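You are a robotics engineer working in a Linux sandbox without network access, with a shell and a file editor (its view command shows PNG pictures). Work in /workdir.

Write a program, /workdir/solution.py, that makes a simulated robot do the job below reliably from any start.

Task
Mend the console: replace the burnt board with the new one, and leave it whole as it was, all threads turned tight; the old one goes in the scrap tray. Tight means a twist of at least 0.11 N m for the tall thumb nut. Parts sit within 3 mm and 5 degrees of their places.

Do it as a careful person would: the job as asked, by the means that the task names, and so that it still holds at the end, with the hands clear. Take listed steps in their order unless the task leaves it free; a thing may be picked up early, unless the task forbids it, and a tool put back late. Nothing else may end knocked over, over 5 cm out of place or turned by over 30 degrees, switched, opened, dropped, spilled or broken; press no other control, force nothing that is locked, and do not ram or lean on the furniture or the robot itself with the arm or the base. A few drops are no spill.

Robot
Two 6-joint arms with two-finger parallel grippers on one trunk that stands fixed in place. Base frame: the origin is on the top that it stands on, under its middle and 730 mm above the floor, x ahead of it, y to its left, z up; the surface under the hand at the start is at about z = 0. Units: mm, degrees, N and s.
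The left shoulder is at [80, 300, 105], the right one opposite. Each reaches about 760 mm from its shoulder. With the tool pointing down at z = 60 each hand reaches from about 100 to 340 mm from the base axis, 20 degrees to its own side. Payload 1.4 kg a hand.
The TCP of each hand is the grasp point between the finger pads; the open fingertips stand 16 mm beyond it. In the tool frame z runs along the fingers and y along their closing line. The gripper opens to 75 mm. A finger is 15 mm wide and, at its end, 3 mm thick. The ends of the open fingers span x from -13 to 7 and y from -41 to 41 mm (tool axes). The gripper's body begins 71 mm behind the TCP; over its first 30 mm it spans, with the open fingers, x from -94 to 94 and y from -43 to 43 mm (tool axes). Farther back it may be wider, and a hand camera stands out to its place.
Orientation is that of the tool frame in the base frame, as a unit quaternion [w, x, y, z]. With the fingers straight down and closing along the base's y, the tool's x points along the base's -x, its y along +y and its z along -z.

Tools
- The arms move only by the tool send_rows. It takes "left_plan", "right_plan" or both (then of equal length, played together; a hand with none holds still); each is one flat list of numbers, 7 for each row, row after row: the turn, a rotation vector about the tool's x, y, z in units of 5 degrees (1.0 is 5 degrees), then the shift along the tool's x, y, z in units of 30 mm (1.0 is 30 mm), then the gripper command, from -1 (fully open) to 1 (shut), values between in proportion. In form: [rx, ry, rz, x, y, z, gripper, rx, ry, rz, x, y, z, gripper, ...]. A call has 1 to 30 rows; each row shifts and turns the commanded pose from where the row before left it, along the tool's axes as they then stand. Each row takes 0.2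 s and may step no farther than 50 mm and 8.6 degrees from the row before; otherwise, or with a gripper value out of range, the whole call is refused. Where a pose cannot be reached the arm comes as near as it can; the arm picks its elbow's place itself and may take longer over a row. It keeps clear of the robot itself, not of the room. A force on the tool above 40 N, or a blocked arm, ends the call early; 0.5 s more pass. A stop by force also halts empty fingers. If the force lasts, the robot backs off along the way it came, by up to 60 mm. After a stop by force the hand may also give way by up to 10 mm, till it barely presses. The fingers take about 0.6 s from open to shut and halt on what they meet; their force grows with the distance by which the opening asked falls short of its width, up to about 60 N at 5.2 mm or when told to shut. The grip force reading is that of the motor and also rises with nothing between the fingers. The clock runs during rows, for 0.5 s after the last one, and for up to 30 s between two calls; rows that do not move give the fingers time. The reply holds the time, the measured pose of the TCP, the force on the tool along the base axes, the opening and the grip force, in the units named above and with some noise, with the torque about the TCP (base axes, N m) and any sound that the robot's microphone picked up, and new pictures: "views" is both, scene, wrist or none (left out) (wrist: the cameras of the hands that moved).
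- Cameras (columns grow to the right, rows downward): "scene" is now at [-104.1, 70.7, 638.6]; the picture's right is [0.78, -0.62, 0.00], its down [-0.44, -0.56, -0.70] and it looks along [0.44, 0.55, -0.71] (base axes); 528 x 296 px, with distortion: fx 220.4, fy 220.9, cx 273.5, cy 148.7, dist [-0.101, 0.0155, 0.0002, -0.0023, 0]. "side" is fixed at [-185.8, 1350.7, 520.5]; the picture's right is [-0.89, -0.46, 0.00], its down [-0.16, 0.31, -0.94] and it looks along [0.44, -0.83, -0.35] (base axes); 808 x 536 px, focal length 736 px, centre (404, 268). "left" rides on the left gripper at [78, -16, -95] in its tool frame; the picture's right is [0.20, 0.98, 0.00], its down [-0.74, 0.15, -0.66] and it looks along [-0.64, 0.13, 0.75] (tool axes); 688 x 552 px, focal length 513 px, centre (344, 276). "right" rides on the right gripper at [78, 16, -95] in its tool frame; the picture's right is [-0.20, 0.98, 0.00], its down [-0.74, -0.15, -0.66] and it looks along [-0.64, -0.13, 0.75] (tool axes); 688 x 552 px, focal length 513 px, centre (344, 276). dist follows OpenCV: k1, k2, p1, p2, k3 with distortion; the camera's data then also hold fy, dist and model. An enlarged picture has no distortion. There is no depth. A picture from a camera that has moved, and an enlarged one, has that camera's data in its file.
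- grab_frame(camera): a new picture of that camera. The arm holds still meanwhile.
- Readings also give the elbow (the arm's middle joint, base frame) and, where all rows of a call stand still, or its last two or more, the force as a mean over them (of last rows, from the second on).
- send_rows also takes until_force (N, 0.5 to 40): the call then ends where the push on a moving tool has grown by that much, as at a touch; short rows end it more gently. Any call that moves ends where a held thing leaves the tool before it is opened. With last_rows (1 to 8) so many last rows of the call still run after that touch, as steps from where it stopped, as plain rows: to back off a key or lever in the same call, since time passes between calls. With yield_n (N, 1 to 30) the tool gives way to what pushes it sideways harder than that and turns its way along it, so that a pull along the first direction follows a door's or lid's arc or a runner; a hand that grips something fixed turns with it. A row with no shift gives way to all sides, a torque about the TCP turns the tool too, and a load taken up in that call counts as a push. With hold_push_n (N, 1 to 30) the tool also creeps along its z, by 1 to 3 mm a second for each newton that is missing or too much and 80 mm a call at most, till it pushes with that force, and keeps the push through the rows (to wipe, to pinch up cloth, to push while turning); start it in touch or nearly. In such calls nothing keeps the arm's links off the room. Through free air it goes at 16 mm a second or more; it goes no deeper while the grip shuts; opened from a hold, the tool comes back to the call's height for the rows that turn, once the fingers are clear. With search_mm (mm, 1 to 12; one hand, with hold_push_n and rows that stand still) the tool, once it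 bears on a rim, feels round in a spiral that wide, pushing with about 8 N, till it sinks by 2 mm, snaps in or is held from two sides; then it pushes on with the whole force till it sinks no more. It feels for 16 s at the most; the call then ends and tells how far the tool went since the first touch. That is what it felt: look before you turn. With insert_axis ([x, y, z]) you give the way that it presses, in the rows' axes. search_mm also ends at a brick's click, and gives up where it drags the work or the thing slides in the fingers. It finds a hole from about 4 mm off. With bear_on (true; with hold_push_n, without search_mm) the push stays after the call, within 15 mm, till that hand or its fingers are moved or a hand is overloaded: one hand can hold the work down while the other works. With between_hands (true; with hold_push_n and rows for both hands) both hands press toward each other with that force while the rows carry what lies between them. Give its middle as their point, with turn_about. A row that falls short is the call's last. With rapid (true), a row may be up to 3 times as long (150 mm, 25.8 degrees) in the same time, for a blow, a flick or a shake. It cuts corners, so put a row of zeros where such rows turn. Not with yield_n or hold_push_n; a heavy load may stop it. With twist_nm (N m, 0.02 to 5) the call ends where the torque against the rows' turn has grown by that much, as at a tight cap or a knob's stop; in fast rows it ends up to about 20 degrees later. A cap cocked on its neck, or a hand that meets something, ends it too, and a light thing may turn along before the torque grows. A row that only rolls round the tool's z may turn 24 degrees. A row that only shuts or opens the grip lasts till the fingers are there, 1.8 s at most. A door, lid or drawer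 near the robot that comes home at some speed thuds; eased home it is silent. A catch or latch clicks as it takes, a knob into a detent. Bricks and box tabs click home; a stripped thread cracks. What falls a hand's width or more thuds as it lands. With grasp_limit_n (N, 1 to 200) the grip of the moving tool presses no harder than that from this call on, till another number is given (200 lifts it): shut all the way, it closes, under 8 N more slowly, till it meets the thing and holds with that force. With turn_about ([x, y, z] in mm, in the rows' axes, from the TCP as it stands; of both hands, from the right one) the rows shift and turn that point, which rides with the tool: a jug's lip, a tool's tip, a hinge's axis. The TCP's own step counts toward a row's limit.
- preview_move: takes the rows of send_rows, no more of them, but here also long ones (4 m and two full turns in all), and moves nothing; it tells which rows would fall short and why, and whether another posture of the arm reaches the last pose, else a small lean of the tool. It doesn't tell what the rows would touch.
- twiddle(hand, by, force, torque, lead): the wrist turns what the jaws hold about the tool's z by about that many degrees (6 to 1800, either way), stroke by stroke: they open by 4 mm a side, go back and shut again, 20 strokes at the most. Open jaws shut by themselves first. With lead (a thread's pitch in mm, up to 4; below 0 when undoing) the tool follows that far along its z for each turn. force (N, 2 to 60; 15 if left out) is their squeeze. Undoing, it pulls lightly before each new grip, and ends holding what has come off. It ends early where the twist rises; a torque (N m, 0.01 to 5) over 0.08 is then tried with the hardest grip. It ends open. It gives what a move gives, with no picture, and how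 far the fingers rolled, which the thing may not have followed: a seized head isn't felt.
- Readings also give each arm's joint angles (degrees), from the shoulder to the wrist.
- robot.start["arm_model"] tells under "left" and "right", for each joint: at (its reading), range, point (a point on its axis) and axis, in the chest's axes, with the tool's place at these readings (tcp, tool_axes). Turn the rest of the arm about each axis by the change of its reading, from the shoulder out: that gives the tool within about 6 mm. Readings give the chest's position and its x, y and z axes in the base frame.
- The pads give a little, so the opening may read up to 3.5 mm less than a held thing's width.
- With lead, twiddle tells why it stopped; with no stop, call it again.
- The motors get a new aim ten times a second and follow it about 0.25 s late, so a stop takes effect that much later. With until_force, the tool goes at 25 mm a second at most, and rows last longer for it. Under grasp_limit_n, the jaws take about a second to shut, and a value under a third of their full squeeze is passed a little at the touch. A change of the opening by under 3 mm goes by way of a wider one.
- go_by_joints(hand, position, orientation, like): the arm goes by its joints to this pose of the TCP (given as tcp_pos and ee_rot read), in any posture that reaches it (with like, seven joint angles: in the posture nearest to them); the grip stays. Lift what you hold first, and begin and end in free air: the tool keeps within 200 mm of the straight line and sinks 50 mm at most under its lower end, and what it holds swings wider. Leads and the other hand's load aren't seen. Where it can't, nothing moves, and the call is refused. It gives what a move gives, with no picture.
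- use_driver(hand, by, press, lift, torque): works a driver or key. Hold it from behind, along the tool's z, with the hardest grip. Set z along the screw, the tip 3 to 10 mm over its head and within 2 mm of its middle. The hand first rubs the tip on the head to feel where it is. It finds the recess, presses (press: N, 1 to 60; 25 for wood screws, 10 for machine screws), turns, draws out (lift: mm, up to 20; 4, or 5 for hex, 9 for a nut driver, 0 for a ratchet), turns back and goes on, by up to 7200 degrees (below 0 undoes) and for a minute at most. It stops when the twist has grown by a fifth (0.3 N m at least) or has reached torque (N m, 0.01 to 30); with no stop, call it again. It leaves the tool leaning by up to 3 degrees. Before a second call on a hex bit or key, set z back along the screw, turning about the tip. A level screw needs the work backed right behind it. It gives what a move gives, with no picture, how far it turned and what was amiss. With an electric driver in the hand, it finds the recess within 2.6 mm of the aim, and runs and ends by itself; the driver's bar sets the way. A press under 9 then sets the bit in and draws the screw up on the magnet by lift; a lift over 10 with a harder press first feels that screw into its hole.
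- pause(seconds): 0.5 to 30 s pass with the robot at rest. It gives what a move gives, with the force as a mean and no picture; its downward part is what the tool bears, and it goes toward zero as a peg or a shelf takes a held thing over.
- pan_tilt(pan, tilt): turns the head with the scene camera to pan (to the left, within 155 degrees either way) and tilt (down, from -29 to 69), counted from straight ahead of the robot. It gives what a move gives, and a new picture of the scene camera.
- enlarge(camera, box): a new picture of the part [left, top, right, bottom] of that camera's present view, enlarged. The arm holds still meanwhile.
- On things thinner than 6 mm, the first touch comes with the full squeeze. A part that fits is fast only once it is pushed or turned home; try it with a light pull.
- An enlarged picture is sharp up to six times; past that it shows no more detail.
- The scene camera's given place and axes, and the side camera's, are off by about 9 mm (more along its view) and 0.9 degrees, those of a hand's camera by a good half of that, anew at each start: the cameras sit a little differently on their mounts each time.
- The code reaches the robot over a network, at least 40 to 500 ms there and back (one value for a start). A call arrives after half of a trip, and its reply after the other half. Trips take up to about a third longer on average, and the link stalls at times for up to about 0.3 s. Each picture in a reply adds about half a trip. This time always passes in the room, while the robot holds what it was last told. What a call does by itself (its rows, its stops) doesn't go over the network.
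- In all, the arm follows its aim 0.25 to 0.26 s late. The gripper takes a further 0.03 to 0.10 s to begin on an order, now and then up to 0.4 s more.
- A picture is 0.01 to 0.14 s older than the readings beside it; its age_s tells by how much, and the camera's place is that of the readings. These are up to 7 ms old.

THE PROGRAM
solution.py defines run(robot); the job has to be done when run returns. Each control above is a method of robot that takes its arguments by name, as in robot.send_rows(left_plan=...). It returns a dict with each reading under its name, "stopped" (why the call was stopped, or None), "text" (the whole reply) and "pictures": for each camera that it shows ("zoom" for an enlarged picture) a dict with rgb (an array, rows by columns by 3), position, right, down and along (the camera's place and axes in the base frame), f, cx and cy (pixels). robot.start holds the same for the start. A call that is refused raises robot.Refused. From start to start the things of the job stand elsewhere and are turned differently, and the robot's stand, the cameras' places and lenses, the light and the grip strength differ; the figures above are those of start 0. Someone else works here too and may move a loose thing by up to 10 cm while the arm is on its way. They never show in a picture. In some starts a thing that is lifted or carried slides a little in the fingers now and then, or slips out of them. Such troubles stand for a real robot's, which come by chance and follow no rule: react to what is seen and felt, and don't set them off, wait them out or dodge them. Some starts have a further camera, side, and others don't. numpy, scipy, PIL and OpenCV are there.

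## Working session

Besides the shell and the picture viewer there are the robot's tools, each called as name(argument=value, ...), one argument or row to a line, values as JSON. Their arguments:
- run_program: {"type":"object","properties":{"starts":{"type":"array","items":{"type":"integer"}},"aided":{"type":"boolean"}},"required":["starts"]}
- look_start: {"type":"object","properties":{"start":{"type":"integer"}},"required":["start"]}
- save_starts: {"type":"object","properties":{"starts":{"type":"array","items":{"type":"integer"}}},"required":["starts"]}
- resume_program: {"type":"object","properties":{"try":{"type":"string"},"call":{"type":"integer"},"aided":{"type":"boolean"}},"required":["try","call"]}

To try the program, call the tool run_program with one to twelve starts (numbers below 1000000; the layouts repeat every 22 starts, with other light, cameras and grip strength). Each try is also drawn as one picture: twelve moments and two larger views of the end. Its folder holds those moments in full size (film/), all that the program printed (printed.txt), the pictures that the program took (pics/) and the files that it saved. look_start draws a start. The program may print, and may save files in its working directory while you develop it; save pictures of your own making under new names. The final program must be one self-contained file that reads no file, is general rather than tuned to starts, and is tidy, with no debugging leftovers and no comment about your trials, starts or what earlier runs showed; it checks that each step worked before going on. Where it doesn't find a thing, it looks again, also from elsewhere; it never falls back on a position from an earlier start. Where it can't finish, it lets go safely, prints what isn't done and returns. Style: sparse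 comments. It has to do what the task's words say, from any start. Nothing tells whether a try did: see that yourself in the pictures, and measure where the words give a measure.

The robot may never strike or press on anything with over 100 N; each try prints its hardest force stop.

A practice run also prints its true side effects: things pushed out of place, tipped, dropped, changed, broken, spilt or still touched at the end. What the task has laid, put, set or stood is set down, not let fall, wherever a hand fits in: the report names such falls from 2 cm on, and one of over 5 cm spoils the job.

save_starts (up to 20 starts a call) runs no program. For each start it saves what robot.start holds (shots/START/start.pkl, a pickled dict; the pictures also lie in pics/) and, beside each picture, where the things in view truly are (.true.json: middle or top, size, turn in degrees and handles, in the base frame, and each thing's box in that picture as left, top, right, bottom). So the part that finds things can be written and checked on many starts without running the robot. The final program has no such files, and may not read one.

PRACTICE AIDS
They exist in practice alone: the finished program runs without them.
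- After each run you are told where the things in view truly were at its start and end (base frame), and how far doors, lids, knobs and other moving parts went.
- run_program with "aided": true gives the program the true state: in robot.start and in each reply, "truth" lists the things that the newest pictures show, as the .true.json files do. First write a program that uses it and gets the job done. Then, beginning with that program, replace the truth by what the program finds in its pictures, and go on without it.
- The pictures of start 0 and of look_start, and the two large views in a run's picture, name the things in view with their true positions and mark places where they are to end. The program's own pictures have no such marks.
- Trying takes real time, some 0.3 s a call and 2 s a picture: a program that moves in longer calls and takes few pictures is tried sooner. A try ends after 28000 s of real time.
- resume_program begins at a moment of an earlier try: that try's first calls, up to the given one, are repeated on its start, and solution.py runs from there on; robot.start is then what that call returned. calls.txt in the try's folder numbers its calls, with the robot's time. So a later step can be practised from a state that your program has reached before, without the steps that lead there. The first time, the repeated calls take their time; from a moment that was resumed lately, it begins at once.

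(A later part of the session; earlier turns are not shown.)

View /workdir/view/a.png

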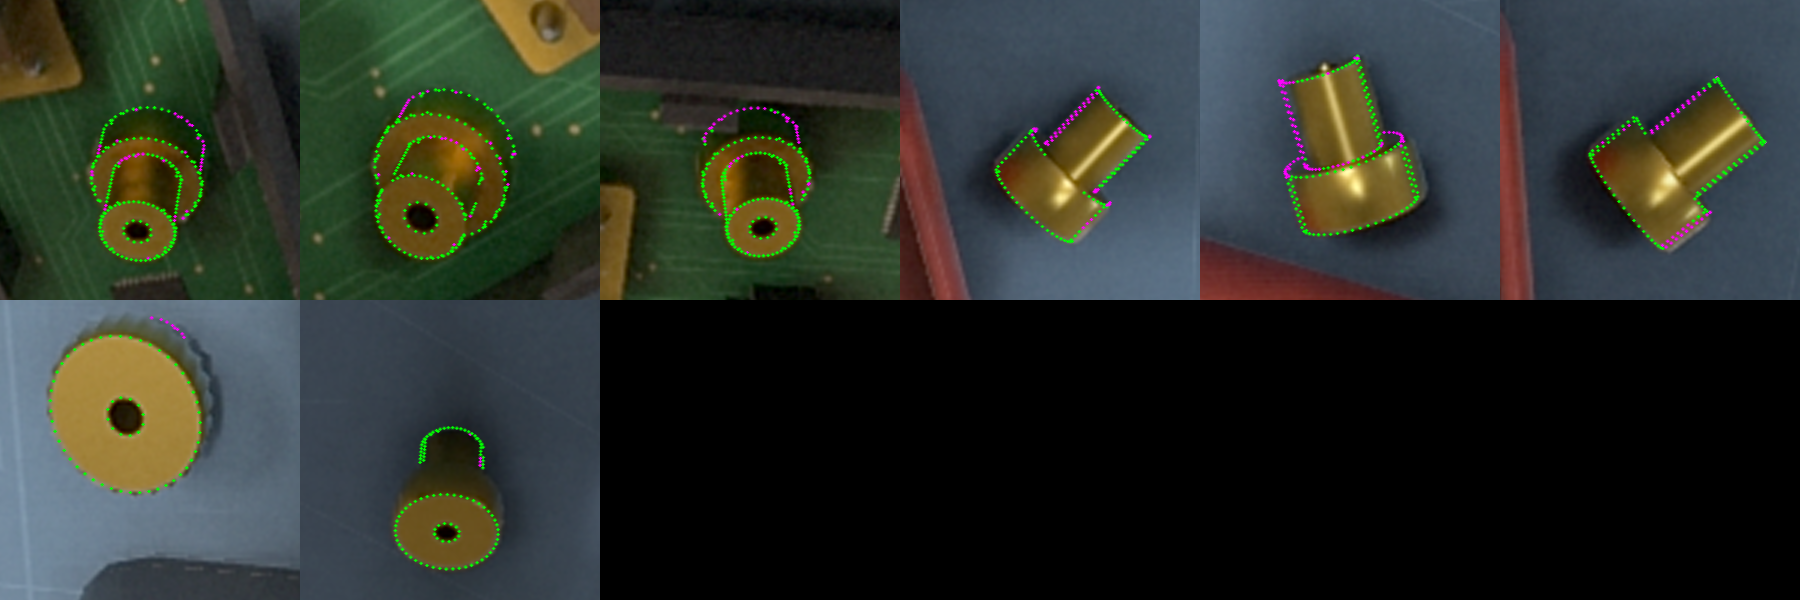

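```bash
cd /workdir && ls && wc -l src/*.py && cat /tmp/t1.py
```

```text
__pycache__
pics
runs
shots
solution.py
src
start0
tools
view
   62 src/00_geo.py
  113 src/10_solids.py
  281 src/20_view.py
   79 src/30_models.py
  268 src/40_arm.py
  340 src/50_bench.py
  216 src/55_hands.py
  270 src/60_job.py
 1629 total
import sys,time; sys.path.insert(0,'/workdir/tools'); exec(open('/workdir/tools/dev.py').read())
ims=[]
for run,ks in (('023_start112',(21,22,23,24,25,26)),('023_start117',(40,41,42,43,44,45)),('023_start110',(41,)),('023_start120',(39,))):
  for k in ks:
    v,d=case(run,k); g=v.pose@d['placed'][0][1]; out=[]; t=time.time()
    for a in (0,77,180):
      for z in (6,36):
        S=nut_shape(a); p,s=locate(v,[(S,inv(v.pose)@at(*g[:2,3],z,yaw_of(g)))],np.array([8,8,8,.2,.2,5]),150)
        if p is not None: out.append((round(float(s),2),a,z,(v.pose@p)[:3,3].round(0).tolist(),round(float(resemblance(v,[(S,p)])),2),p,S))
    out.sort(key=lambda o:-o[0]); print(run,k,f'{time.time()-t:.0f}s',[o[:5] for o in out[:4]])
    if out:
        im=overlay(v,out[0][6],out[0][5],s=3); c=(v.project(out[0][5][None,:3,3])[0]*3).astype(int); c=np.clip(c,150,v.size*3-150); ims.append(im[c[1]-150:c[1]+150,c[0]-150:c[0]+150])
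grid(ims,6)
```

```bash
cd /workdir && cat src/00_geo.py src/10_solids.py src/20_view.py
```

```text
from contextlib import suppress
from functools import lru_cache

import cv2
import numpy as np
from scipy.linalg import eigvalsh
from scipy.ndimage import distance_transform_edt
from scipy.spatial import ConvexHull
from scipy.spatial.transform import Rotation

inv = np.linalg.inv
norm = np.linalg.norm
DOWN = np.diag([-1.0, 1.0, -1.0, 1.0])


def twist(v):
    """Transform from a shift (mm) and a rotation vector (degrees)."""
    T = np.eye(4)
    T[:3, :3] = Rotation.from_rotvec(np.radians(v[3:])).as_matrix()
    T[:3, 3] = v[:3]
    return T


def untwist(T):
    return np.r_[T[:3, 3], np.degrees(Rotation.from_matrix(T[:3, :3]).as_rotvec())]


def at(x=0.0, y=0.0, z=0.0, yaw=0.0):
    return twist(np.array([x, y, z, 0, 0, yaw], float))


def tipped(angle):
    return twist(np.array([0, 0, 0, 0, angle, 0], float))


def apply(T, points):
    return np.asarray(points, float) @ T[:3, :3].T + T[:3, 3]


def gap_between(A, B):
    """Shift and turn, in base axes, that lead from pose A to pose B."""
    return np.r_[B[:3, 3] - A[:3, 3], untwist(B @ inv(A))[3:]]


def yaw_of(T):
    return np.degrees(np.arctan2(T[1, 0], T[0, 0]))


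def tilt_of(T):
    return np.degrees(np.arccos(np.clip(T[2, 2], -1, 1)))


def wrap(angle):
    return (angle + 180) % 360 - 180


def level(T):
    return at(*T[:3, 3], yaw_of(T))


def lattice(*ranges):
    return np.stack(np.meshgrid(*ranges, indexing='ij'), -1).reshape(-1, len(ranges))


# Shapes and colours

# Red, green, blue; the least and the most light that it is seen in; the white that its sheen may add
COLOURS = {
    'mat': (72, 95, 117, 0.2, 1.25, 0), 'wood': (195, 160, 115, 0.25, 1.25, 0), 'green': (42, 110, 60, 0.1, 1.25, 40),
    'red': (165, 48, 41, 0.15, 1.25, 35), 'cream': (225, 210, 185, 0.25, 1.25, 0), 'orange': (235, 122, 69, 0.4, 1.25, 0),
    'yellow': (243, 200, 36, 0.12, 1.1, 45), 'amber': (170, 128, 34, 0.12, 2.4, 42), 'dark': (58, 56, 55, 0.1, 1.25, 0),
    'blue': (35, 45, 105, 0.3, 1.25, 0), 'navy': (40, 42, 66, 0.4, 1.25, 0), 'grey': (110, 104, 98, 0.55, 1.25, 0),
    'brown': (70, 48, 28, 0.25, 1.25, 0), 'ochre': (190, 125, 55, 0.25, 1.25, 0),
}
NAMES = list(COLOURS)
TO_FEATURES = np.array([[0.15, 0.15, 0.15], [0.707, 0, -0.707], [-0.408, 0.816, -0.408]], np.float32)
FEATURE_STEPS = np.arange(0.8, 2.55, 0.05), np.arange(-1.2, 2.4, 0.03), np.arange(-1.1, 1.2, 0.03)


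def features(rgb):
    """A damped log brightness and two log colour ratios."""
    return np.log(np.asarray(rgb, np.float32) + 6) @ TO_FEATURES.T


def likeness_table():
    """How like each colour each point of a grid over the features is."""
    grid, costs = np.float32(lattice(*FEATURE_STEPS)), []
    for *rgb, least, most, sheen in COLOURS.values():
        light, white = lattice(np.geomspace(least, most, 9), np.unique(np.linspace(-0.6, 1, 7) * sheen)).T[..., None]
        shades = features(np.minimum(light * (rgb + white), 255))
        costs.append(((shades ** 2).sum(1)[:, None] - 2 * shades @ grid.T).min(0) + (grid ** 2).sum(1))
    return np.exp((0.75 * np.min(costs, 0) - costs) / 0.025)


PALETTE = features([c[:3] for c in COLOURS.values()])
LIKENESS = likeness_table()


class Solid:
    """A convex body between two rings of corners."""

    def __init__(self, low, high, colour, edged=True):
        corners = np.r_[low, high]
        self.planes = np.unique(ConvexHull(corners).equations.round(6), axis=0)
        self.middle = corners.mean(0)
        self.radius = norm(corners - self.middle, axis=1).max()
        self.colour, self.corners = NAMES.index(colour), corners
        self.edges = []
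        if edged:
            self.edges = [*zip(high, np.roll(high, 1, 0))]
            if norm(high[0] - low[0]) > 0.5:
                self.edges += [*zip(low, high), *zip(low, np.roll(low, 1, 0))]


def ring(x0, x1, y0, y1, z, r=0.0):
    if not r:
        return np.array([[x1, y1, z], [x0, y1, z], [x0, y0, z], [x1, y0, z]], float)
    centres = ring(x0 + r, x1 - r, y0 + r, y1 - r, z)
    angles = np.radians(np.arange(4)[:, None] * 90 + np.linspace(0, 90, 5 if r > 4 else 3))
    return (centres[:, None] + r * np.stack([np.cos(angles), np.sin(angles), 0 * angles], 2)).reshape(-1, 3)


def circle(x, y, r, z):
    angles = np.radians(np.arange(0, 360, 15 if r > 3 else 30))
    r *= 1.006 if r > 3 else 1.023
    return np.c_[x + r * np.cos(angles), y + r * np.sin(angles), 0 * angles + z]


def box(x0, x1, y0, y1, z0, z1, colour, r=0.0, edged=True):
    return Solid(ring(x0, x1, y0, y1, z0, r), ring(x0, x1, y0, y1, z1, r), colour, edged)


def disc(x, y, r, z0, z1, colour, edged=True):
    return Solid(circle(x, y, r, z0), circle(x, y, r, z1), colour, edged)


class Shape:
    """Solids, the first of which gives the main colour, with points along their edges; period: the turn after which it looks alike."""

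    def __init__(self, solids, spacing=2.0, period=360):
        self.solids, self.period = solids, period
        self.corners = np.concatenate([s.corners for s in solids])
        samples = []
        for index, solid in enumerate(solids):
            for a, b in solid.edges:
                length = norm(b - a)
                if length > 0.05:
                    n = max(1, round(length / spacing))
                    along = (np.arange(n)[:, None] + 0.5) / n
                    samples.append(np.c_[a + along * (b - a), np.tile([*(b - a) / length, index], (n, 1))])
        samples = np.concatenate(samples)
        self.points, self.tangents, self.owners = samples[:, :3], samples[:, 3:6], samples[:, 6].astype(int)


def cast(rays, placed):
    """First hits of unit rays from the camera on (shape, pose in the camera) pairs."""
    n = len(rays)
    depth, normal = np.full(n, 1e6), np.zeros((n, 3))
    colour, item, owner = np.full((3, n), -1)
    for number, (shape, pose) in enumerate(placed):
        eye, ways = inv(pose)[:3, 3], rays @ pose[:3, :3]
        for index, solid in enumerate(shape.solids):
            offset = solid.middle - eye
            near = np.flatnonzero((ways @ offset) ** 2 > offset @ offset - solid.radius ** 2)
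            if not len(near):
                continue
            slope = ways[near] @ solid.planes[:, :3].T + 1e-12
            reach = -(solid.planes[:, :3] @ eye + solid.planes[:, 3]) / slope
            entries = np.where(slope < 0, reach, -1e9)
            entry = entries.max(1)
            hit = (entry < np.where(slope > 0, reach, 1e9).min(1)) & (entry > 0) & (entry < depth[near])
            near = near[hit]
            depth[near], colour[near], item[near], owner[near] = entry[hit], solid.colour, number, index
            normal[near] = solid.planes[entries[hit].argmax(1), :3] @ pose[:3, :3].T
    return depth, normal, colour, item, owner


# Seeing

def camera_pose(picture):
    T = np.eye(4)
    T[:3, :3] = Rotation.from_matrix(np.c_[picture['right'], picture['down'], picture['along']]).as_matrix()
    T[:3, 3] = picture['position']
    return T


class View:
    """One picture, white-balanced on the mat, with the camera's pose in the base frame."""

    def __init__(self, picture, pose=None):
        self.rgb, self.f = picture['rgb'], picture['f']
        self.centre = np.array([picture['cx'], picture['cy']]) - 0.5
        self.size = np.array(self.rgb.shape[1::-1])
        self.pose = camera_pose(picture) if pose is None else pose
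        self.features = cv2.GaussianBlur(features(self.rgb), (0, 0), 0.9)
        self.light = cv2.GaussianBlur(np.float32(self.rgb / 255) ** 2.2, (0, 0), 0.7)
        self.hidden = np.zeros(self.rgb.shape[:2], bool)
        self.likeness = self.classify()
        self.ground = np.argmax([self.blurred(name, 25) for name in NAMES[:4]], 0).ravel()

    def classify(self):
        flat = self.features.reshape(-1, 3)
        mat = flat[(flat[:, 0] > 1.75) & (flat[:, 1] < -0.1) & (abs(flat[:, 2] - 0.03) < 0.12)]
        tint = np.median(mat, 0) - PALETTE[0] if len(mat) > 0.02 * len(flat) else np.array([0, 0.05, 0])
        index = [np.rint((f - steps[0]) / (steps[1] - steps[0])).astype(int) for f, steps in zip((flat - tint * [0, 1, 1]).T, FEATURE_STEPS)]
        return LIKENESS[:, np.ravel_multi_index(index, [len(steps) for steps in FEATURE_STEPS], mode='clip')]

    def blurred(self, name, width):
        return cv2.blur(self.likeness[NAMES.index(name)].reshape(self.hidden.shape), (width, width))

    def hide(self, shape, pose, margin=4):
        cover = np.zeros(self.hidden.shape, np.uint8)
        for solid in shape.solids:
            outline = np.clip(self.project(apply(pose, solid.corners)), -9000, 9000).astype(np.int32)
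            cv2.fillConvexPoly(cover, cv2.convexHull(outline), 1)
        self.hidden = self.hidden | (cv2.dilate(cover, np.ones((2 * margin + 1,) * 2)) > 0)

    def project(self, points):
        return points[..., :2] / np.maximum(points[..., 2:], 1) * self.f + self.centre

    def rays(self, pixels):
        rays = np.c_[(pixels - self.centre) / self.f, np.ones(len(pixels))]
        return rays / norm(rays, axis=1)[:, None]

    def on_level(self, pixels, z):
        ways = self.rays(pixels) @ self.pose[:3, :3].T
        return self.pose[:3, 3] + ways * (z - self.pose[2, 3]) / np.minimum(ways[:, 2:], -0.01)

    def place(self, pixels):
        """Flat pixel numbers, and whether the picture shows the room there."""
        x, y = pixels[..., 0] + 0.5, pixels[..., 1] + 0.5
        inside = (x > 2) & (x < self.size[0] - 2) & (y > 2) & (y < self.size[1] - 2)
        number = (y.astype(int) * self.size[0] + x.astype(int)) * inside
        return number, inside & ~self.hidden.ravel()[number]

    def shows(self, pixels):
        return self.place(pixels)[1]


class Probes:
    """Points on and around the first placed shape, in its frame, with the colours expected there."""

    def __init__(self, view, placed, most=40):
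        shape, pose = placed[0]
        pixels = np.clip(view.project(apply(pose, shape.corners)), -60, view.size + 60)
        low, high = pixels.min(0), pixels.max(0)
        cell = max(np.sqrt(np.prod(high - low)) / 26, 0.7)
        xs, ys = (np.arange(a - 3.3 * cell, b + 3.3 * cell, cell) for a, b in zip(low, high))
        rays = view.rays(lattice(xs, ys))
        depth, _, colour, item, _ = cast(rays, placed)
        away, (i, j) = distance_transform_edt((item != 0).reshape(len(xs), -1), return_indices=True)
        depth = np.where(item < 0, depth[(i * len(ys) + j).ravel()], depth)
        index, weights = [], []
        for kind in np.unique(colour):
            group = np.flatnonzero((colour == kind) & (away.ravel() < 3.1))
            if len(group):
                index.append(group[np.linspace(0, len(group) - 1, min(most, len(group))).astype(int)])
                weights.append(np.full(len(index[-1]), len(group) ** 0.6 / len(index[-1])))
        index, weights = np.concatenate(index), np.concatenate(weights)
        self.view, self.weights = view, weights / weights.sum()
        self.points = apply(inv(pose), rays[index] * np.minimum(depth[index], 3000)[:, None])
        self.around = colour[index] < 0
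        self.colours = np.where(self.around, shape.solids[0].colour, colour[index])

    def score(self, points):
        """From 0 to 1 for each set of the points, given in the camera; unseen ones count as 0.4."""
        number, shown = self.view.place(self.view.project(points))
        like = self.view.likeness[self.colours, number]
        return np.where(shown, np.where(self.around, 1 - like, like), 0.4) @ self.weights


def resemblance(view, placed):
    probes = Probes(view, placed)
    return probes.score(apply(placed[0][1], probes.points))


def along_with(placed, pose):
    change = pose @ inv(placed[0][1])
    return [(shape, change @ old) for shape, old in placed]


def sweep(view, placed, reach, count=4):
    """The best few poses within reach (mm) of the given one, in its own plane."""
    shape, pose = placed[0]
    size = np.ptp(shape.corners[:, :2], axis=0).mean()
    step = size / 11
    shifts = lattice(*[np.arange(-(reach // step), reach // step + 1) * step] * 2, [0.0])
    middles = view.project(apply(pose, shifts))
    number, shown = view.place(middles)
    width = int(size * view.f / pose[2, 3]) + 1
    likely = view.blurred(NAMES[shape.solids[0].colour], width).ravel()[number] > 0.12
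    shifts = shifts[np.where(shown, likely, ((middles > -width / 2) & (middles < view.size + width / 2)).all(1))]
    if not len(shifts):
        return []
    yaws = 15 * (np.arange(np.ceil(shape.period / 15)) - shape.period // 30)
    moves = (shifts @ pose[:3, :3].T)[:, None].astype(np.float32)
    scores = []
    for yaw in yaws:
        turned = pose @ at(yaw=yaw)
        probes = Probes(view, along_with(placed, turned), 16)
        scores.append(probes.score(apply(turned, probes.points).astype(np.float32) + moves))
    scores, found = np.array(scores), []
    for _ in range(count):
        i, j = np.unravel_index(scores.argmax(), scores.shape)
        if scores[i, j] > 0.42:
            found.append(pose @ at(*shifts[j], yaws[i]))
        scores[np.ix_(abs(wrap(yaws - yaws[i])) < 50, norm(shifts - shifts[j], axis=1) < 0.4 * size)] = 0
    return found


def fit_colours(view, placed, spread):
    """Improves the first shape's pose by sampling; spread says how far it may be off, along its own axes."""
    random, start = np.random.default_rng(0), placed[0][1]
    mean, variance = np.zeros(6), np.eye(6)
    for _ in range(2):
        probes = Probes(view, along_with(placed, start @ twist(mean * spread)))
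        for _ in range(5):
            trials = random.multivariate_normal(mean, variance, 300)
            moves = trials * spread
            points = probes.points @ Rotation.from_rotvec(-np.radians(moves[:, 3:])).as_matrix() + moves[:, None, :3]
            scores = probes.score(apply(start, points))
            best = np.argsort(0.004 * (trials ** 2).sum(1) - scores)[:30]
            mean, variance = trials[best].mean(0), 1.3 * np.cov(trials[best].T) + 0.1 * variance
    return start @ twist(mean * spread), scores[best].mean()


def visible_edges(view, placed):
    """The first shape's edge points that the view should show, each with the colour step across it."""
    shape, pose = placed[0]
    points = apply(pose, shape.points)
    pixels = view.project(points)
    ahead = view.project(points + 0.1 * shape.tangents @ pose[:3, :3].T) - pixels
    keep = np.flatnonzero(view.shows(pixels) & (norm(ahead, axis=1) > 1e-4))
    across = (ahead[keep] / norm(ahead[keep], axis=1)[:, None])[:, ::-1] * [1, -1]
    sides = np.r_[pixels[keep] + 1.5 * across, pixels[keep] - 1.5 * across]
    depth, normal, colour, item, owner = (a.reshape(2, len(keep), *a.shape[1:]) for a in cast(view.rays(sides), placed))
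    colour = np.where(item < 0, view.ground[view.place(pixels[keep])[0]], colour)
    beyond = depth - norm(points[keep], axis=1)
    own = ((item == 0) & (owner == shape.owners[keep]) & (abs(beyond) < 3)).any(0) & (beyond > -3).all(0)
    up = np.where(item < 0, 1, normal @ view.pose[2, :3])
    shaded = PALETTE[colour] + np.log(0.5 + 0.5 * np.clip(up, 0, 1))[..., None] * [0.45, 0, 0]
    crease = (colour[0] == colour[1]) & ((normal[0] * normal[1]).sum(1) < 0.5) & (colour[0] != NAMES.index('dark'))
    good = own & ((colour[0] != colour[1]) | crease)
    step = np.where(crease[:, None], 0, shaded[0] - shaded[1])
    return keep[good], across[good], step[good]


def sample(image, pixels):
    x, y = pixels.reshape(len(pixels), -1, 2).astype(np.float32).transpose(2, 0, 1)
    return cv2.remap(image, x, y, cv2.INTER_LINEAR, borderMode=cv2.BORDER_REPLICATE).reshape(*pixels.shape[:-1], 3)


def find_edges(view, pixels, across, step, reach):
    """The three strongest fitting edges along each normal: offsets (px) and strengths."""
    offsets = np.arange(-reach - 2, reach + 3)
    line = pixels[:, None] + offsets[:, None] * across[:, None]
    profile = sample(view.features, line)
    slope = profile[:, 2:] - profile[:, :-2]
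    size = norm(step, axis=1)[:, None]
    coloured = np.einsum('nsc,nc->ns', slope, step) / np.maximum(size, 0.3) ** 2
    score = np.where(size > 0, coloured, abs(slope[..., 0]) / 0.4)
    left, mid, right = score[:, :-2], score[:, 1:-1], score[:, 2:]
    peaks = np.where((mid > left) & (mid >= right) & (mid > 0.07) & view.shows(line[:, 2:-2]), mid, 0)
    best = np.argsort(-peaks, 1)[:, :3]
    found, window = offsets[2:-2][best], np.arange(-3, 4)
    for _ in range(2):  # blur moves an edge unless it is measured in linear light
        light = sample(view.light, pixels[:, None, None] + (found[..., None] + window)[..., None] * across[:, None, None])
        rise = np.einsum('nksc,nkc->nks', np.diff(light, axis=2), light[:, :, -2] - light[:, :, 1]).clip(0) ** 2
        found = found + rise @ (window[1:] - 0.5) / (rise.sum(2) + 1e-20)
    return found, np.minimum(np.take_along_axis(peaks, best, 1), 0.35) / 0.35


def pixel_jacobian(view, pose, points):
    """Pixels per mm and degree of a small motion in the points' own frame."""
    x, y, z = apply(pose, points).T
    lens = np.array([[z ** 0, 0 * z, -x / z], [0 * z, z ** 0, -y / z]]).transpose(2, 0, 1)
    shift = view.f / z[:, None, None] * lens @ pose[:3, :3]
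    return np.concatenate([shift, np.radians(np.cross(points[:, None], shift))], 2)


def fit_edges(view, placed, spread, expected=None, reaches=(12, 6, 3)):
    """Sharpens the first shape's pose; gives it with the share of its edges that were met, in the worst direction."""
    shape, pose = placed[0]
    expected = pose if expected is None else expected
    stiffness = np.diag(1 / np.square(spread, dtype=float))
    for reach in reaches:
        index, across, step = visible_edges(view, along_with(placed, pose))
        if len(index) < 12:
            return pose, 0.0
        points = shape.points[index]
        origin = view.project(apply(pose, points))
        offsets, strengths = find_edges(view, origin, across, step, reach)
        for scale in np.geomspace(0.6 * reach, max(0.8, 0.2 * reach), 6):
            misses = offsets - ((view.project(apply(pose, points)) - origin) * across).sum(1)[:, None]
            weights = strengths / (1 + (misses / scale) ** 2) ** 2
            pick = np.arange(len(index)), weights.argmax(1)
            miss, weight = misses[pick], weights[pick] * 0.3 / scale
            J = np.einsum('nk,nkj->nj', across, pixel_jacobian(view, pose, points))
            pull = J.T * weight @ miss - stiffness @ untwist(inv(expected) @ pose)
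            pose = pose @ twist(np.linalg.solve(J.T * weight @ J + stiffness, pull))
    met = (abs(miss) < 1.3) & (strengths[pick] > 0)
    flat = J[:, :2] / (norm(J[:, :3], axis=1)[:, None] + 1e-6)
    shares = eigvalsh(flat[met].T @ flat[met], flat.T @ flat + np.eye(2))
    return pose, shares.min()


def locate(view, placed, spread, reach=0):
    """The first shape's pose near the given one, or within reach of it and turned any way; None if it isn't there."""
    guess = placed[0][1]

    def starts():
        yield guess, guess
        rough = fit_colours(view, placed, spread)[0]
        yield rough, guess
        for far in sweep(view, placed, reach) if reach else []:
            yield fit_colours(view, along_with(placed, far), spread)[0], far
        for way in np.radians(np.arange(0, 720, 45)):
            yield rough @ at(*spread[:2] * [np.cos(way), np.sin(way)] * (1 + way // 6.28)), guess

    best, best_share = None, 0.5
    for count, (start, expected) in enumerate(starts()):
        pose, share = fit_edges(view, along_with(placed, start), spread, expected)
        if share > best_share:
            if resemblance(view, along_with(placed, pose)) > 0.45:
                best, best_share = pose, share
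        if count and best_share > 0.75:
            break
    return best, best_share


def locate_tray(view, guess):
    """The pose whose outline takes in most red and least else, even if little of it shows."""
    span = np.arange(-220, 221, 5.0)
    cells = lattice(span, span, [0.0])
    number, shown = view.place(view.project(apply(inv(view.pose), cells + guess[:3, 3] + [0, 0, 11])))
    red = (shown * (2 * view.blurred('red', 5).ravel()[number] - 1)).reshape(len(span), -1)
    best, best_score = None, 70
    for turn in range(-90, 90, 6):
        outline = np.float64((abs(apply(at(yaw=-yaw_of(guess) - turn), cells)[:, :2]) < [66, 51]).all(1))
        scores = cv2.filter2D(red, -1, outline.reshape(red.shape), borderType=cv2.BORDER_CONSTANT).ravel()
        scores -= 0.15 * norm(cells, axis=1) + 0.15 * abs(turn)
        if scores.max() > best_score:
            best, best_score = inv(view.pose) @ at(*cells[scores.argmax()]) @ guess @ at(yaw=turn), scores.max()
    return best


def locate_fingers(view, fingers, nominal):
    """The tool's pose in its own camera, from a picture of the open fingers."""
    index, across, step = visible_edges(view, [(fingers, nominal)])
    light = cv2.GaussianBlur(view.features[..., 0], (0, 0), 2.5)
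    slope = np.dstack([cv2.Sobel(light, -1, 1, 0), cv2.Sobel(light, -1, 0, 1)]) / 8
    shifts = lattice(np.arange(-12, 12.1, 0.8), np.arange(-12, 12.1, 0.8), np.arange(-21, 21.1, 1.5))
    pixels = view.project(apply(nominal, fingers.points[index]) + shifts[:, None])
    x, y = np.clip(pixels, 0, view.size - 1).round().astype(int).T
    scores = np.clip((slope[y, x] * (across * np.sign(step[:, :1]))[:, None]).sum(2), -0.005, 0.015).mean(0)
    return fit_edges(view, [(fingers, at(*shifts[scores.argmax()]) @ nominal)], [5, 5, 5, 0.35, 0.35, 0.35], reaches=(10, 6, 3, 2))
```

```bash
cd /workdir && cat src/30_models.py src/40_arm.py
```

```text
# What the things look like, each in its own frame with z = 0 at its foot

@lru_cache(64)
def finger_shape(gap):
    sections = [(16, -5.3, 0, 2.8), (-10.3, -26.8, 0.45, 7.4), (-46, -61, 3.25, 22.3),
                (-53, -67, 3.3, 25), (-70, -70, 3.3, 27)]
    solids = []
    for side in (-1, 1):
        rings = [ring(back, 7, side * (gap / 2 + inner), side * (gap / 2 + outer), z) for z, back, inner, outer in sections]
        solids += [Solid(rings[k + 1], rings[k], 'dark', edged=k < 2) for k in range(4)]
    return Shape(solids)


def base_shape():
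    floor = 8.3
    rims = [ring(-95 + d, 95 - d, -68 + d, 68 - d, z, 11.2 - d) for z in (floor, 24) for d in (0, 3.1)]
    solids = [box(-95, 95, -68, 68, 0, floor - 0.15, 'dark', 11.2), box(-93, 93, -66, 66, 1, floor, 'green', 11, edged=False)]
    for k in range(len(rims[0])):
        low, high = (np.array([out[k - 1], out[k], ins[k], ins[k - 1]]) for out, ins in (rims[:2], rims[2:]))
        solids.append(Solid(low, high, 'dark'))
    for s in (-1, 1):
        solids += [box(s * 50, s * 76, t * 62.5, t * 64.8, floor, 28.8, 'dark') for t in (-1, 1)]
        solids += [box(s * 89.4, s * 91.8, -6, 6, floor, 28.8, 'dark'),
                   box(-38, 38, 24 + s * 7.5, 24 + s * 10.7, floor, 22.1, 'dark'),
                   box(s * 38.3, s * 41.6, 18, 30, floor, 22.1, 'dark')]
    solids += [box(-38.5, 38.5, 16.5, 31.5, floor, 12.2, 'dark', edged=False), box(-31, 31, 23, 25, 12.2, 12.22, 'amber'),
               box(-46, -27.7, -46.1, -40.7, floor, 13.9, 'cream', edged=False), disc(-18, -28, 2.1, 14, 22, 'grey', edged=False)]
    solids += [disc(x, y, 4, 13.98, 14, 'amber') for x, y in ((-18, -28), (-62, -14), (-62, -42))]
    chips = [(-69, -54.8, 39.6, 48.6), (54.9, 66.1, 44.1, 51.9), (22, 39, -31, -13),
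             (55.9, 69.1, -16.5, -7.4), (55.9, 69.1, -38.6, -29.5), (21.8, 31.1, -51.5, -44.5)]
    return Shape(solids + [box(*chip, floor, floor + 0.02, 'dark') for chip in chips])


def shell_shape():
    return Shape([box(-95, 95, -68, 68, 0, 20, 'cream', 11.5), box(-50.3, 50.3, 7.9, 40.1, 20, 33.8, 'dark'),
                  disc(62.3, -38.3, 9.2, 20, 20.02, 'orange')])


def cartridge_shape():
    def on_front(outline, depth, colour):
        flat = outline[:, [0, 2, 1]]
        return Solid(flat - [0, 7, 0], flat - [0, 7 + depth, 0], colour)
    return Shape([box(-38, 38, -7, 7, 0, 78, 'red', 1.4), on_front(ring(-31.9, 31.9, 47.4, 74.8, 0), 0.03, 'navy'),
                  on_front(circle(-20.5, 61.3, 8.6, 0), 0.06, 'yellow')], period=180)


def board_shape(burnt):
    solids = [box(-30, 30, -20, 20, 1.58, 1.6, 'amber', 2.2),
              box(-26, -6, -14, 6, 1.6, 15.5, 'brown' if burnt else 'yellow', 1.2),
              box(-26.2, -5.8, -7, -1, 1.6, 15.6, 'dark'),
              box(-29.95, 29.95, -19.95, 19.95, 0, 1.58, 'dark', 2.2, edged=False)]
    for side in (-1, 1):
        sound = side > 0 or not burnt
        solids += [disc(2, 11 * side, 4.2, 1.6, 12.1, 'blue' if sound else 'dark', sound),
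                   disc(2, 11 * side, 3.35, 12.1, 12.12, 'grey', sound),
                   box(14.8, 21.2, 14 * side - 1.9, 14 * side + 1.9, 1.6, 1.64, 'dark', edged=sound)]
    if burnt:
        solids.append(disc(8, -7, 12, 1.6, 1.61, 'brown', edged=False))
    return Shape(solids, 1.5)


def nut_lie(angle):
    """The nut's own frame when it is tipped over by this angle, with its head above the origin."""
    turned = tipped(angle) @ at(z=-17.5)
    rims = np.r_[circle(0, 0, 6, 0), circle(0, 0, 9.15, 13), circle(0, 0, 9.15, 22)]
    return at(z=-apply(turned, rims)[:, 2].min()) @ turned


def nut_shape(angle=0):
    parts = [(9.16, 21.98, 22, 'amber'), (9.15, 13, 21.98, 'amber', angle > 0), (6, 0, 13, 'amber'),
             (2.27, 22, 22.02, 'dark'), (2.27, 0, -0.02, 'dark')]
    solids = [Solid(*(apply(nut_lie(angle), circle(0, 0, r, z)) for z in (low, high)), *looks) for r, low, high, *looks in parts]
    return Shape(solids, 1, period=360 if angle % 180 else 1)


def tray_shape():
    return Shape([Solid(ring(-63, 63, -47, 47, 0, 11), ring(-65, 65, -50, 50, 22, 12), 'red')], 3, period=180)


# Moving

JOINTS = [0, 1, 3, 4, 5, 6]
FRICTION = np.array([0.3, 1.0, 0.85, 0.7, 0.45, 0.55])
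MOUNTS = {'left': [78.1, -16.4, -94.5, -34.31, -28.0, 74.72], 'right': [78.1, 16.4, -94.5, -29.46, -36.24, 96.82]}
UP = np.array([0, 0, 1.0])
GRIPPER_BODY = lattice(np.linspace(-94, 94, 9), [-43, 0, 43], [-71])


class Trouble(Exception):
    pass


def raised(T, height):
    return at(z=height) @ T


class Arm:
    """One soft arm. Its aim runs ahead of each joint by a learnt lead, and its readings are bent to match what it sees."""

    def __init__(self, robot, hand):
        self.robot, self.hand = robot, hand
        model = robot.start['arm_model'][hand]
        chest = np.array(robot.start['chest position'])
        self.zero = np.array(model['at'])[JOINTS]
        self.range = np.array(model['range'])[JOINTS].T
        self.points = np.array(model['point'])[JOINTS] + chest
        self.axes = np.array(model['axis'])[JOINTS]
        self.axes /= norm(self.axes, axis=1)[:, None]
        self.flange = at(*model['tcp'] + chest)
        self.flange[:3, :3] = Rotation.from_matrix(np.array(model['tool_axes']).T).as_matrix()
        self.leads = np.array([FRICTION, -FRICTION])
        self.bend, self.bend_doubt = np.zeros(3), 3.0
        self.opening, self.squeeze, self.sound = 75.0, 200, ''
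        self.held = self.in_hand = self.mount = None
        self.note(robot.start)
        self.aim = self.q

    def fk(self, q, jacobian=False):
        T, axes, points = np.eye(4), [], []
        turns = Rotation.from_rotvec(self.axes * np.radians(q - self.zero)[:, None]).as_matrix()
        for point, axis, turn in zip(self.points, self.axes, turns):
            axes.append(T[:3, :3] @ axis)
            points.append(apply(T, point))
            step = np.eye(4)
            step[:3, :3], step[:3, 3] = turn, point - turn @ point
            T = T @ step
        T = T @ self.flange
        if jacobian:
            return T, np.c_[np.radians(np.cross(axes, T[:3, 3] - np.array(points))), axes].T
        return T

    def ik(self, T, seed):
        """Joint angles for a reading; out of reach, the tool leans rather than falls short."""
        low, high = self.range + [[2], [-2]]
        q, weight = np.clip(seed, low, high), np.array([1, 1, 1, 0.3, 0.3, 0.3])
        for _ in range(40):
            now, J = self.fk(q, True)
            J, error = J * weight[:, None], gap_between(now, T) * weight
            free = np.ones(6, bool)
            for _ in range(2):
                step = np.linalg.solve((J * free).T @ (J * free) + 1e-3 * np.eye(6), (J * free).T @ error)
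                free &= ~(((q <= low) & (step < 0)) | ((q >= high) & (step > 0)))
            q = np.clip(q + step * min(1, 15 / max(abs(step).max(), 1e-9)), low, high)
            if abs(step).max() < 0.003:
                break
        return q

    def polar(self, T):
        x, y = T[:2, 3] - self.points[0, :2]
        return np.hypot(x, y), np.degrees(np.arctan2(y, x))

    def around(self, radius, bearing, z, roll=0):
        return at(*self.points[0, :2], z, bearing) @ at(radius, yaw=roll) @ DOWN

    def bent(self, T, sign=1):
        turn = twist(np.r_[0, 0, 0, sign * apply(at(yaw=self.polar(T)[1]), self.bend)])
        return at(*T[:3, 3]) @ turn @ at(*-T[:3, 3]) @ T

    def level_by(self, pose):
        """Takes the tilt out of the readings that makes this level thing look askew."""
        error = np.degrees(np.cross(pose[:3, 2], UP))
        self.bend = self.bend + apply(at(yaw=-self.polar(self.reading)[1]), error)

    @property
    def tool(self):
        return self.bent(self.reading)

    def roll(self, T):
        return wrap(yaw_of(T @ DOWN) - self.polar(T)[1])

    def posture(self, T):
        return self.ik(self.bent(T, -1), np.array([-self.polar(T)[1], 15, 95, 65, 90, self.roll(T)]))

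    def reaches(self, T, lift=25):
        radius, bearing = self.polar(T)
        if not 125 < radius < 500 or abs(bearing) > 110 or abs(self.roll(T)) > 112:
            return False
        if norm(gap_between(self.bent(self.fk(self.posture(raised(T, lift)))), raised(T, lift))) > 1:
            return False
        if radius > 175 + 4 * tilt_of(T @ DOWN):
            return True
        way = np.linspace(self.aim, self.posture(T), 10)
        return 'body' not in self.robot.preview_move(**self.plan(map(self.row, way, way[1:])))['text']

    def note(self, reply):
        w, x, y, z = reply[self.hand + '_ee_rot']
        self.reading = at(*reply[self.hand + '_tcp_pos'])
        self.reading[:3, :3] = Rotation.from_quat([x, y, z, w]).as_matrix()
        q = np.array(reply[self.hand + '_joint angles'])[JOINTS]
        now, J = self.fk(q, True)
        self.q = q + np.linalg.solve(J.T @ J + 0.3 * np.eye(6), J.T @ gap_between(now, self.reading))
        self.gap = reply[self.hand + '_finger_gap']
        self.force = np.array(reply.get(self.hand + '_mean force', reply[self.hand + '_ft_force']))
        self.torque = reply[self.hand + '_moment'][2]
        self.sound = reply.get('heard') or self.sound

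    def reset(self, q):
        """Puts the robot's aim where this program takes it to be."""
        T = self.fk(q)
        x, y, z, w = Rotation.from_matrix(T[:3, :3]).as_quat().tolist()
        self.note(self.robot.go_by_joints(hand=self.hand, position=T[:3, 3].tolist(), orientation=[w, x, y, z],
                                          like=np.insert(q, 2, 0).tolist()))
        self.aim = q

    def calibrate(self):
        """Finds out from the sight of the fingers how the hand's camera is mounted."""
        nominal, best = inv(twist(np.array(MOUNTS[self.hand]))), 0.5
        for radius in (300, 250, 200):
            self.reset(self.posture(self.around(radius, self.polar(self.reading)[1], 150)))
            pose, share = locate_fingers(View(self.picture()), finger_shape(self.gap), nominal)
            if share > best:
                best, self.mount = share, inv(pose)
            if best > 0.85:
                break
        if self.mount is None:
            raise Trouble(f'the {self.hand} camera does not show the fingers')

    def picture(self):
        return self.robot.grab_frame(camera=self.hand)['pictures'][self.hand]

    def look(self):
        view = View(self.picture(), self.tool @ self.mount)
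        view.hide(finger_shape(self.gap), inv(self.mount))
        view.hidden[-40:] = True
        return view

    def outline(self):
        """Points on the hand and its load, in the tool's frame."""
        points = [finger_shape(max(self.gap, self.opening)).corners, GRIPPER_BODY]
        if self.held:
            points.append(apply(self.in_hand, self.held.bulk))
        return np.concatenate(points)

    def row(self, start, end):
        step = untwist(inv(self.fk(start)) @ self.fk(end))
        return np.r_[step[3:] / 5, step[:3] / 30, 1 - self.opening / 37.5]

    def plan(self, rows):
        return {self.hand + '_plan': np.ravel(list(rows)).tolist()}

    def play(self, aims, rapid=False, **options):
        """Sends joint aims as rows; tells whether a stop on torque ended them."""
        aims, stopped = list(np.clip(aims, self.range[0] + 0.3, self.range[1] - 0.3)), None
        while aims and not stopped:
            rows = []
            while aims and len(rows) < 30:
                aim = aims.pop(0)
                while norm(self.row(self.aim, aim)[:6].reshape(2, 3), axis=1).max() > (4.8 if rapid else 1.6):
                    aims.insert(0, aim)
                    aim = (self.aim + aim) / 2
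                rows.append(self.row(self.aim, aim))
                self.aim = aim
            reply = self.robot.send_rows(**self.plan(rows), views='none', rapid=rapid, **options)
            self.note(reply)
            stopped = reply['stopped']
            if stopped or 'out of reach' in reply['text']:
                self.resume()
        if self.held and self.gap < self.held.width - 5:
            thing, self.held = self.held, None
            thing.pose, thing.seated, thing.lost = self.tool @ self.in_hand, False, True
            raise Trouble(f'the {thing.name} has slipped from the fingers')
        if stopped and 'torque' not in stopped:
            raise Trouble(stopped)
        return bool(stopped)

    def resume(self):
        for rise in (0, 10, 30):
            with suppress(self.robot.Refused):
                return self.reset(self.ik(raised(self.reading, rise), self.q) + self.leads.mean(0))
        self.aim = self.q

    def follow(self, path, learn=0.7, rest=0, **options):
        """Runs through joint angles, leading each joint by its friction."""
        there, way, aims = self.q, np.zeros(6), []
        aim = np.clip(self.aim, self.q + self.leads[1], self.q + self.leads[0])
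        for q in path:
            up, down = q > there + 0.06, q < there - 0.06
            aim = np.select([up, down], q + self.leads, aim)
            there, way = np.where(up | down, q, there), np.select([up, down], [1, -1], way)
            aims.append(aim)
        if len(aims) == 1:
            aims.insert(0, (self.aim + aim) / 2)
        stopped = self.play(aims + [aim] * rest, **options)
        self.lesson = np.clip(there - self.q, -0.8, 0.8) * np.where([way > 0, way < 0], 1, 0.4 * abs(way))
        self.learn(learn)
        return stopped

    def learn(self, share):
        leads = self.leads + share * self.lesson
        self.leads = np.clip(leads.mean(0), -1, 1) + np.clip((leads[0] - leads[1]) / 2, 0.5 * FRICTION, 1.4 * FRICTION) * [[1], [-1]]

    def line(self, poses, step=30, turn=6.5):
        """Joint angles through the poses: straight over short ways, else swinging round the shoulder at an even height."""
        path, start = [], self.q
        for end in map(self.posture, poses):
            A, B = self.fk(start), self.fk(end)
            shift, swing = B[:3, 3] - A[:3, 3], end - start
            turning = max(norm(gap_between(A, B)[3:]), abs(swing[5] - swing[0]))
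            count = int(max(norm(shift) / step, turning / turn)) + 1
            axes = slice(0, 3) if norm(shift[:2]) < 60 else slice(2, 3)
            for share in np.arange(1, count + 1) / count:
                T = self.fk(start + share * swing)
                T[axes, 3] = (A[:3, 3] + share * shift)[axes]
                path.append(self.ik(T, start + share * swing))
            start = end
        return path

    def go(self, *poses, step=30, **options):
        self.follow(self.line(poses, step), **options)

    def settle(self, T, within=1.0, tries=4):
        goal = self.posture(T)
        for _ in range(tries):
            error = gap_between(self.reading, self.fk(goal))
            if norm(error[:2]) < within and abs(error[2]) < 2 * within and norm(error[3:]) < within:
                return
            self.follow([goal])

    def grip(self, opening, squeeze=None):
        options = {}
        if squeeze and squeeze != self.squeeze:
            self.squeeze = options['grasp_limit_n'] = squeeze
        self.opening = opening
        self.play([self.aim] * 2, **options)

    def relax(self):
        self.play([self.q + self.leads.mean(0)] * 2)

    def push(self, depth, step=3):
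        """Aims below (above, if negative) where the tool is, and so presses with about 0.8 N for each mm it is kept from."""
        T = self.tool
        self.follow(self.line([raised(T, -depth)], step), learn=0, rest=3)
        return T[2, 3] - self.tool[2, 3]

    def touch(self, T, beyond=8, step=3):
        """Sinks toward a pose until something bears the tool; tells how far above the pose that is, or None."""
        height = self.tool[2, 3] - T[2, 3]
        while height > -beyond:
            height -= step
            self.follow([self.posture(raised(T, height))], learn=0, rest=2)
            above = self.tool[2, 3] - T[2, 3]
            if above - height > 2.5 and self.force[2] > 2.5:
                return above
            self.learn(0.5 * (self.force[2] < 2))
        return None
```

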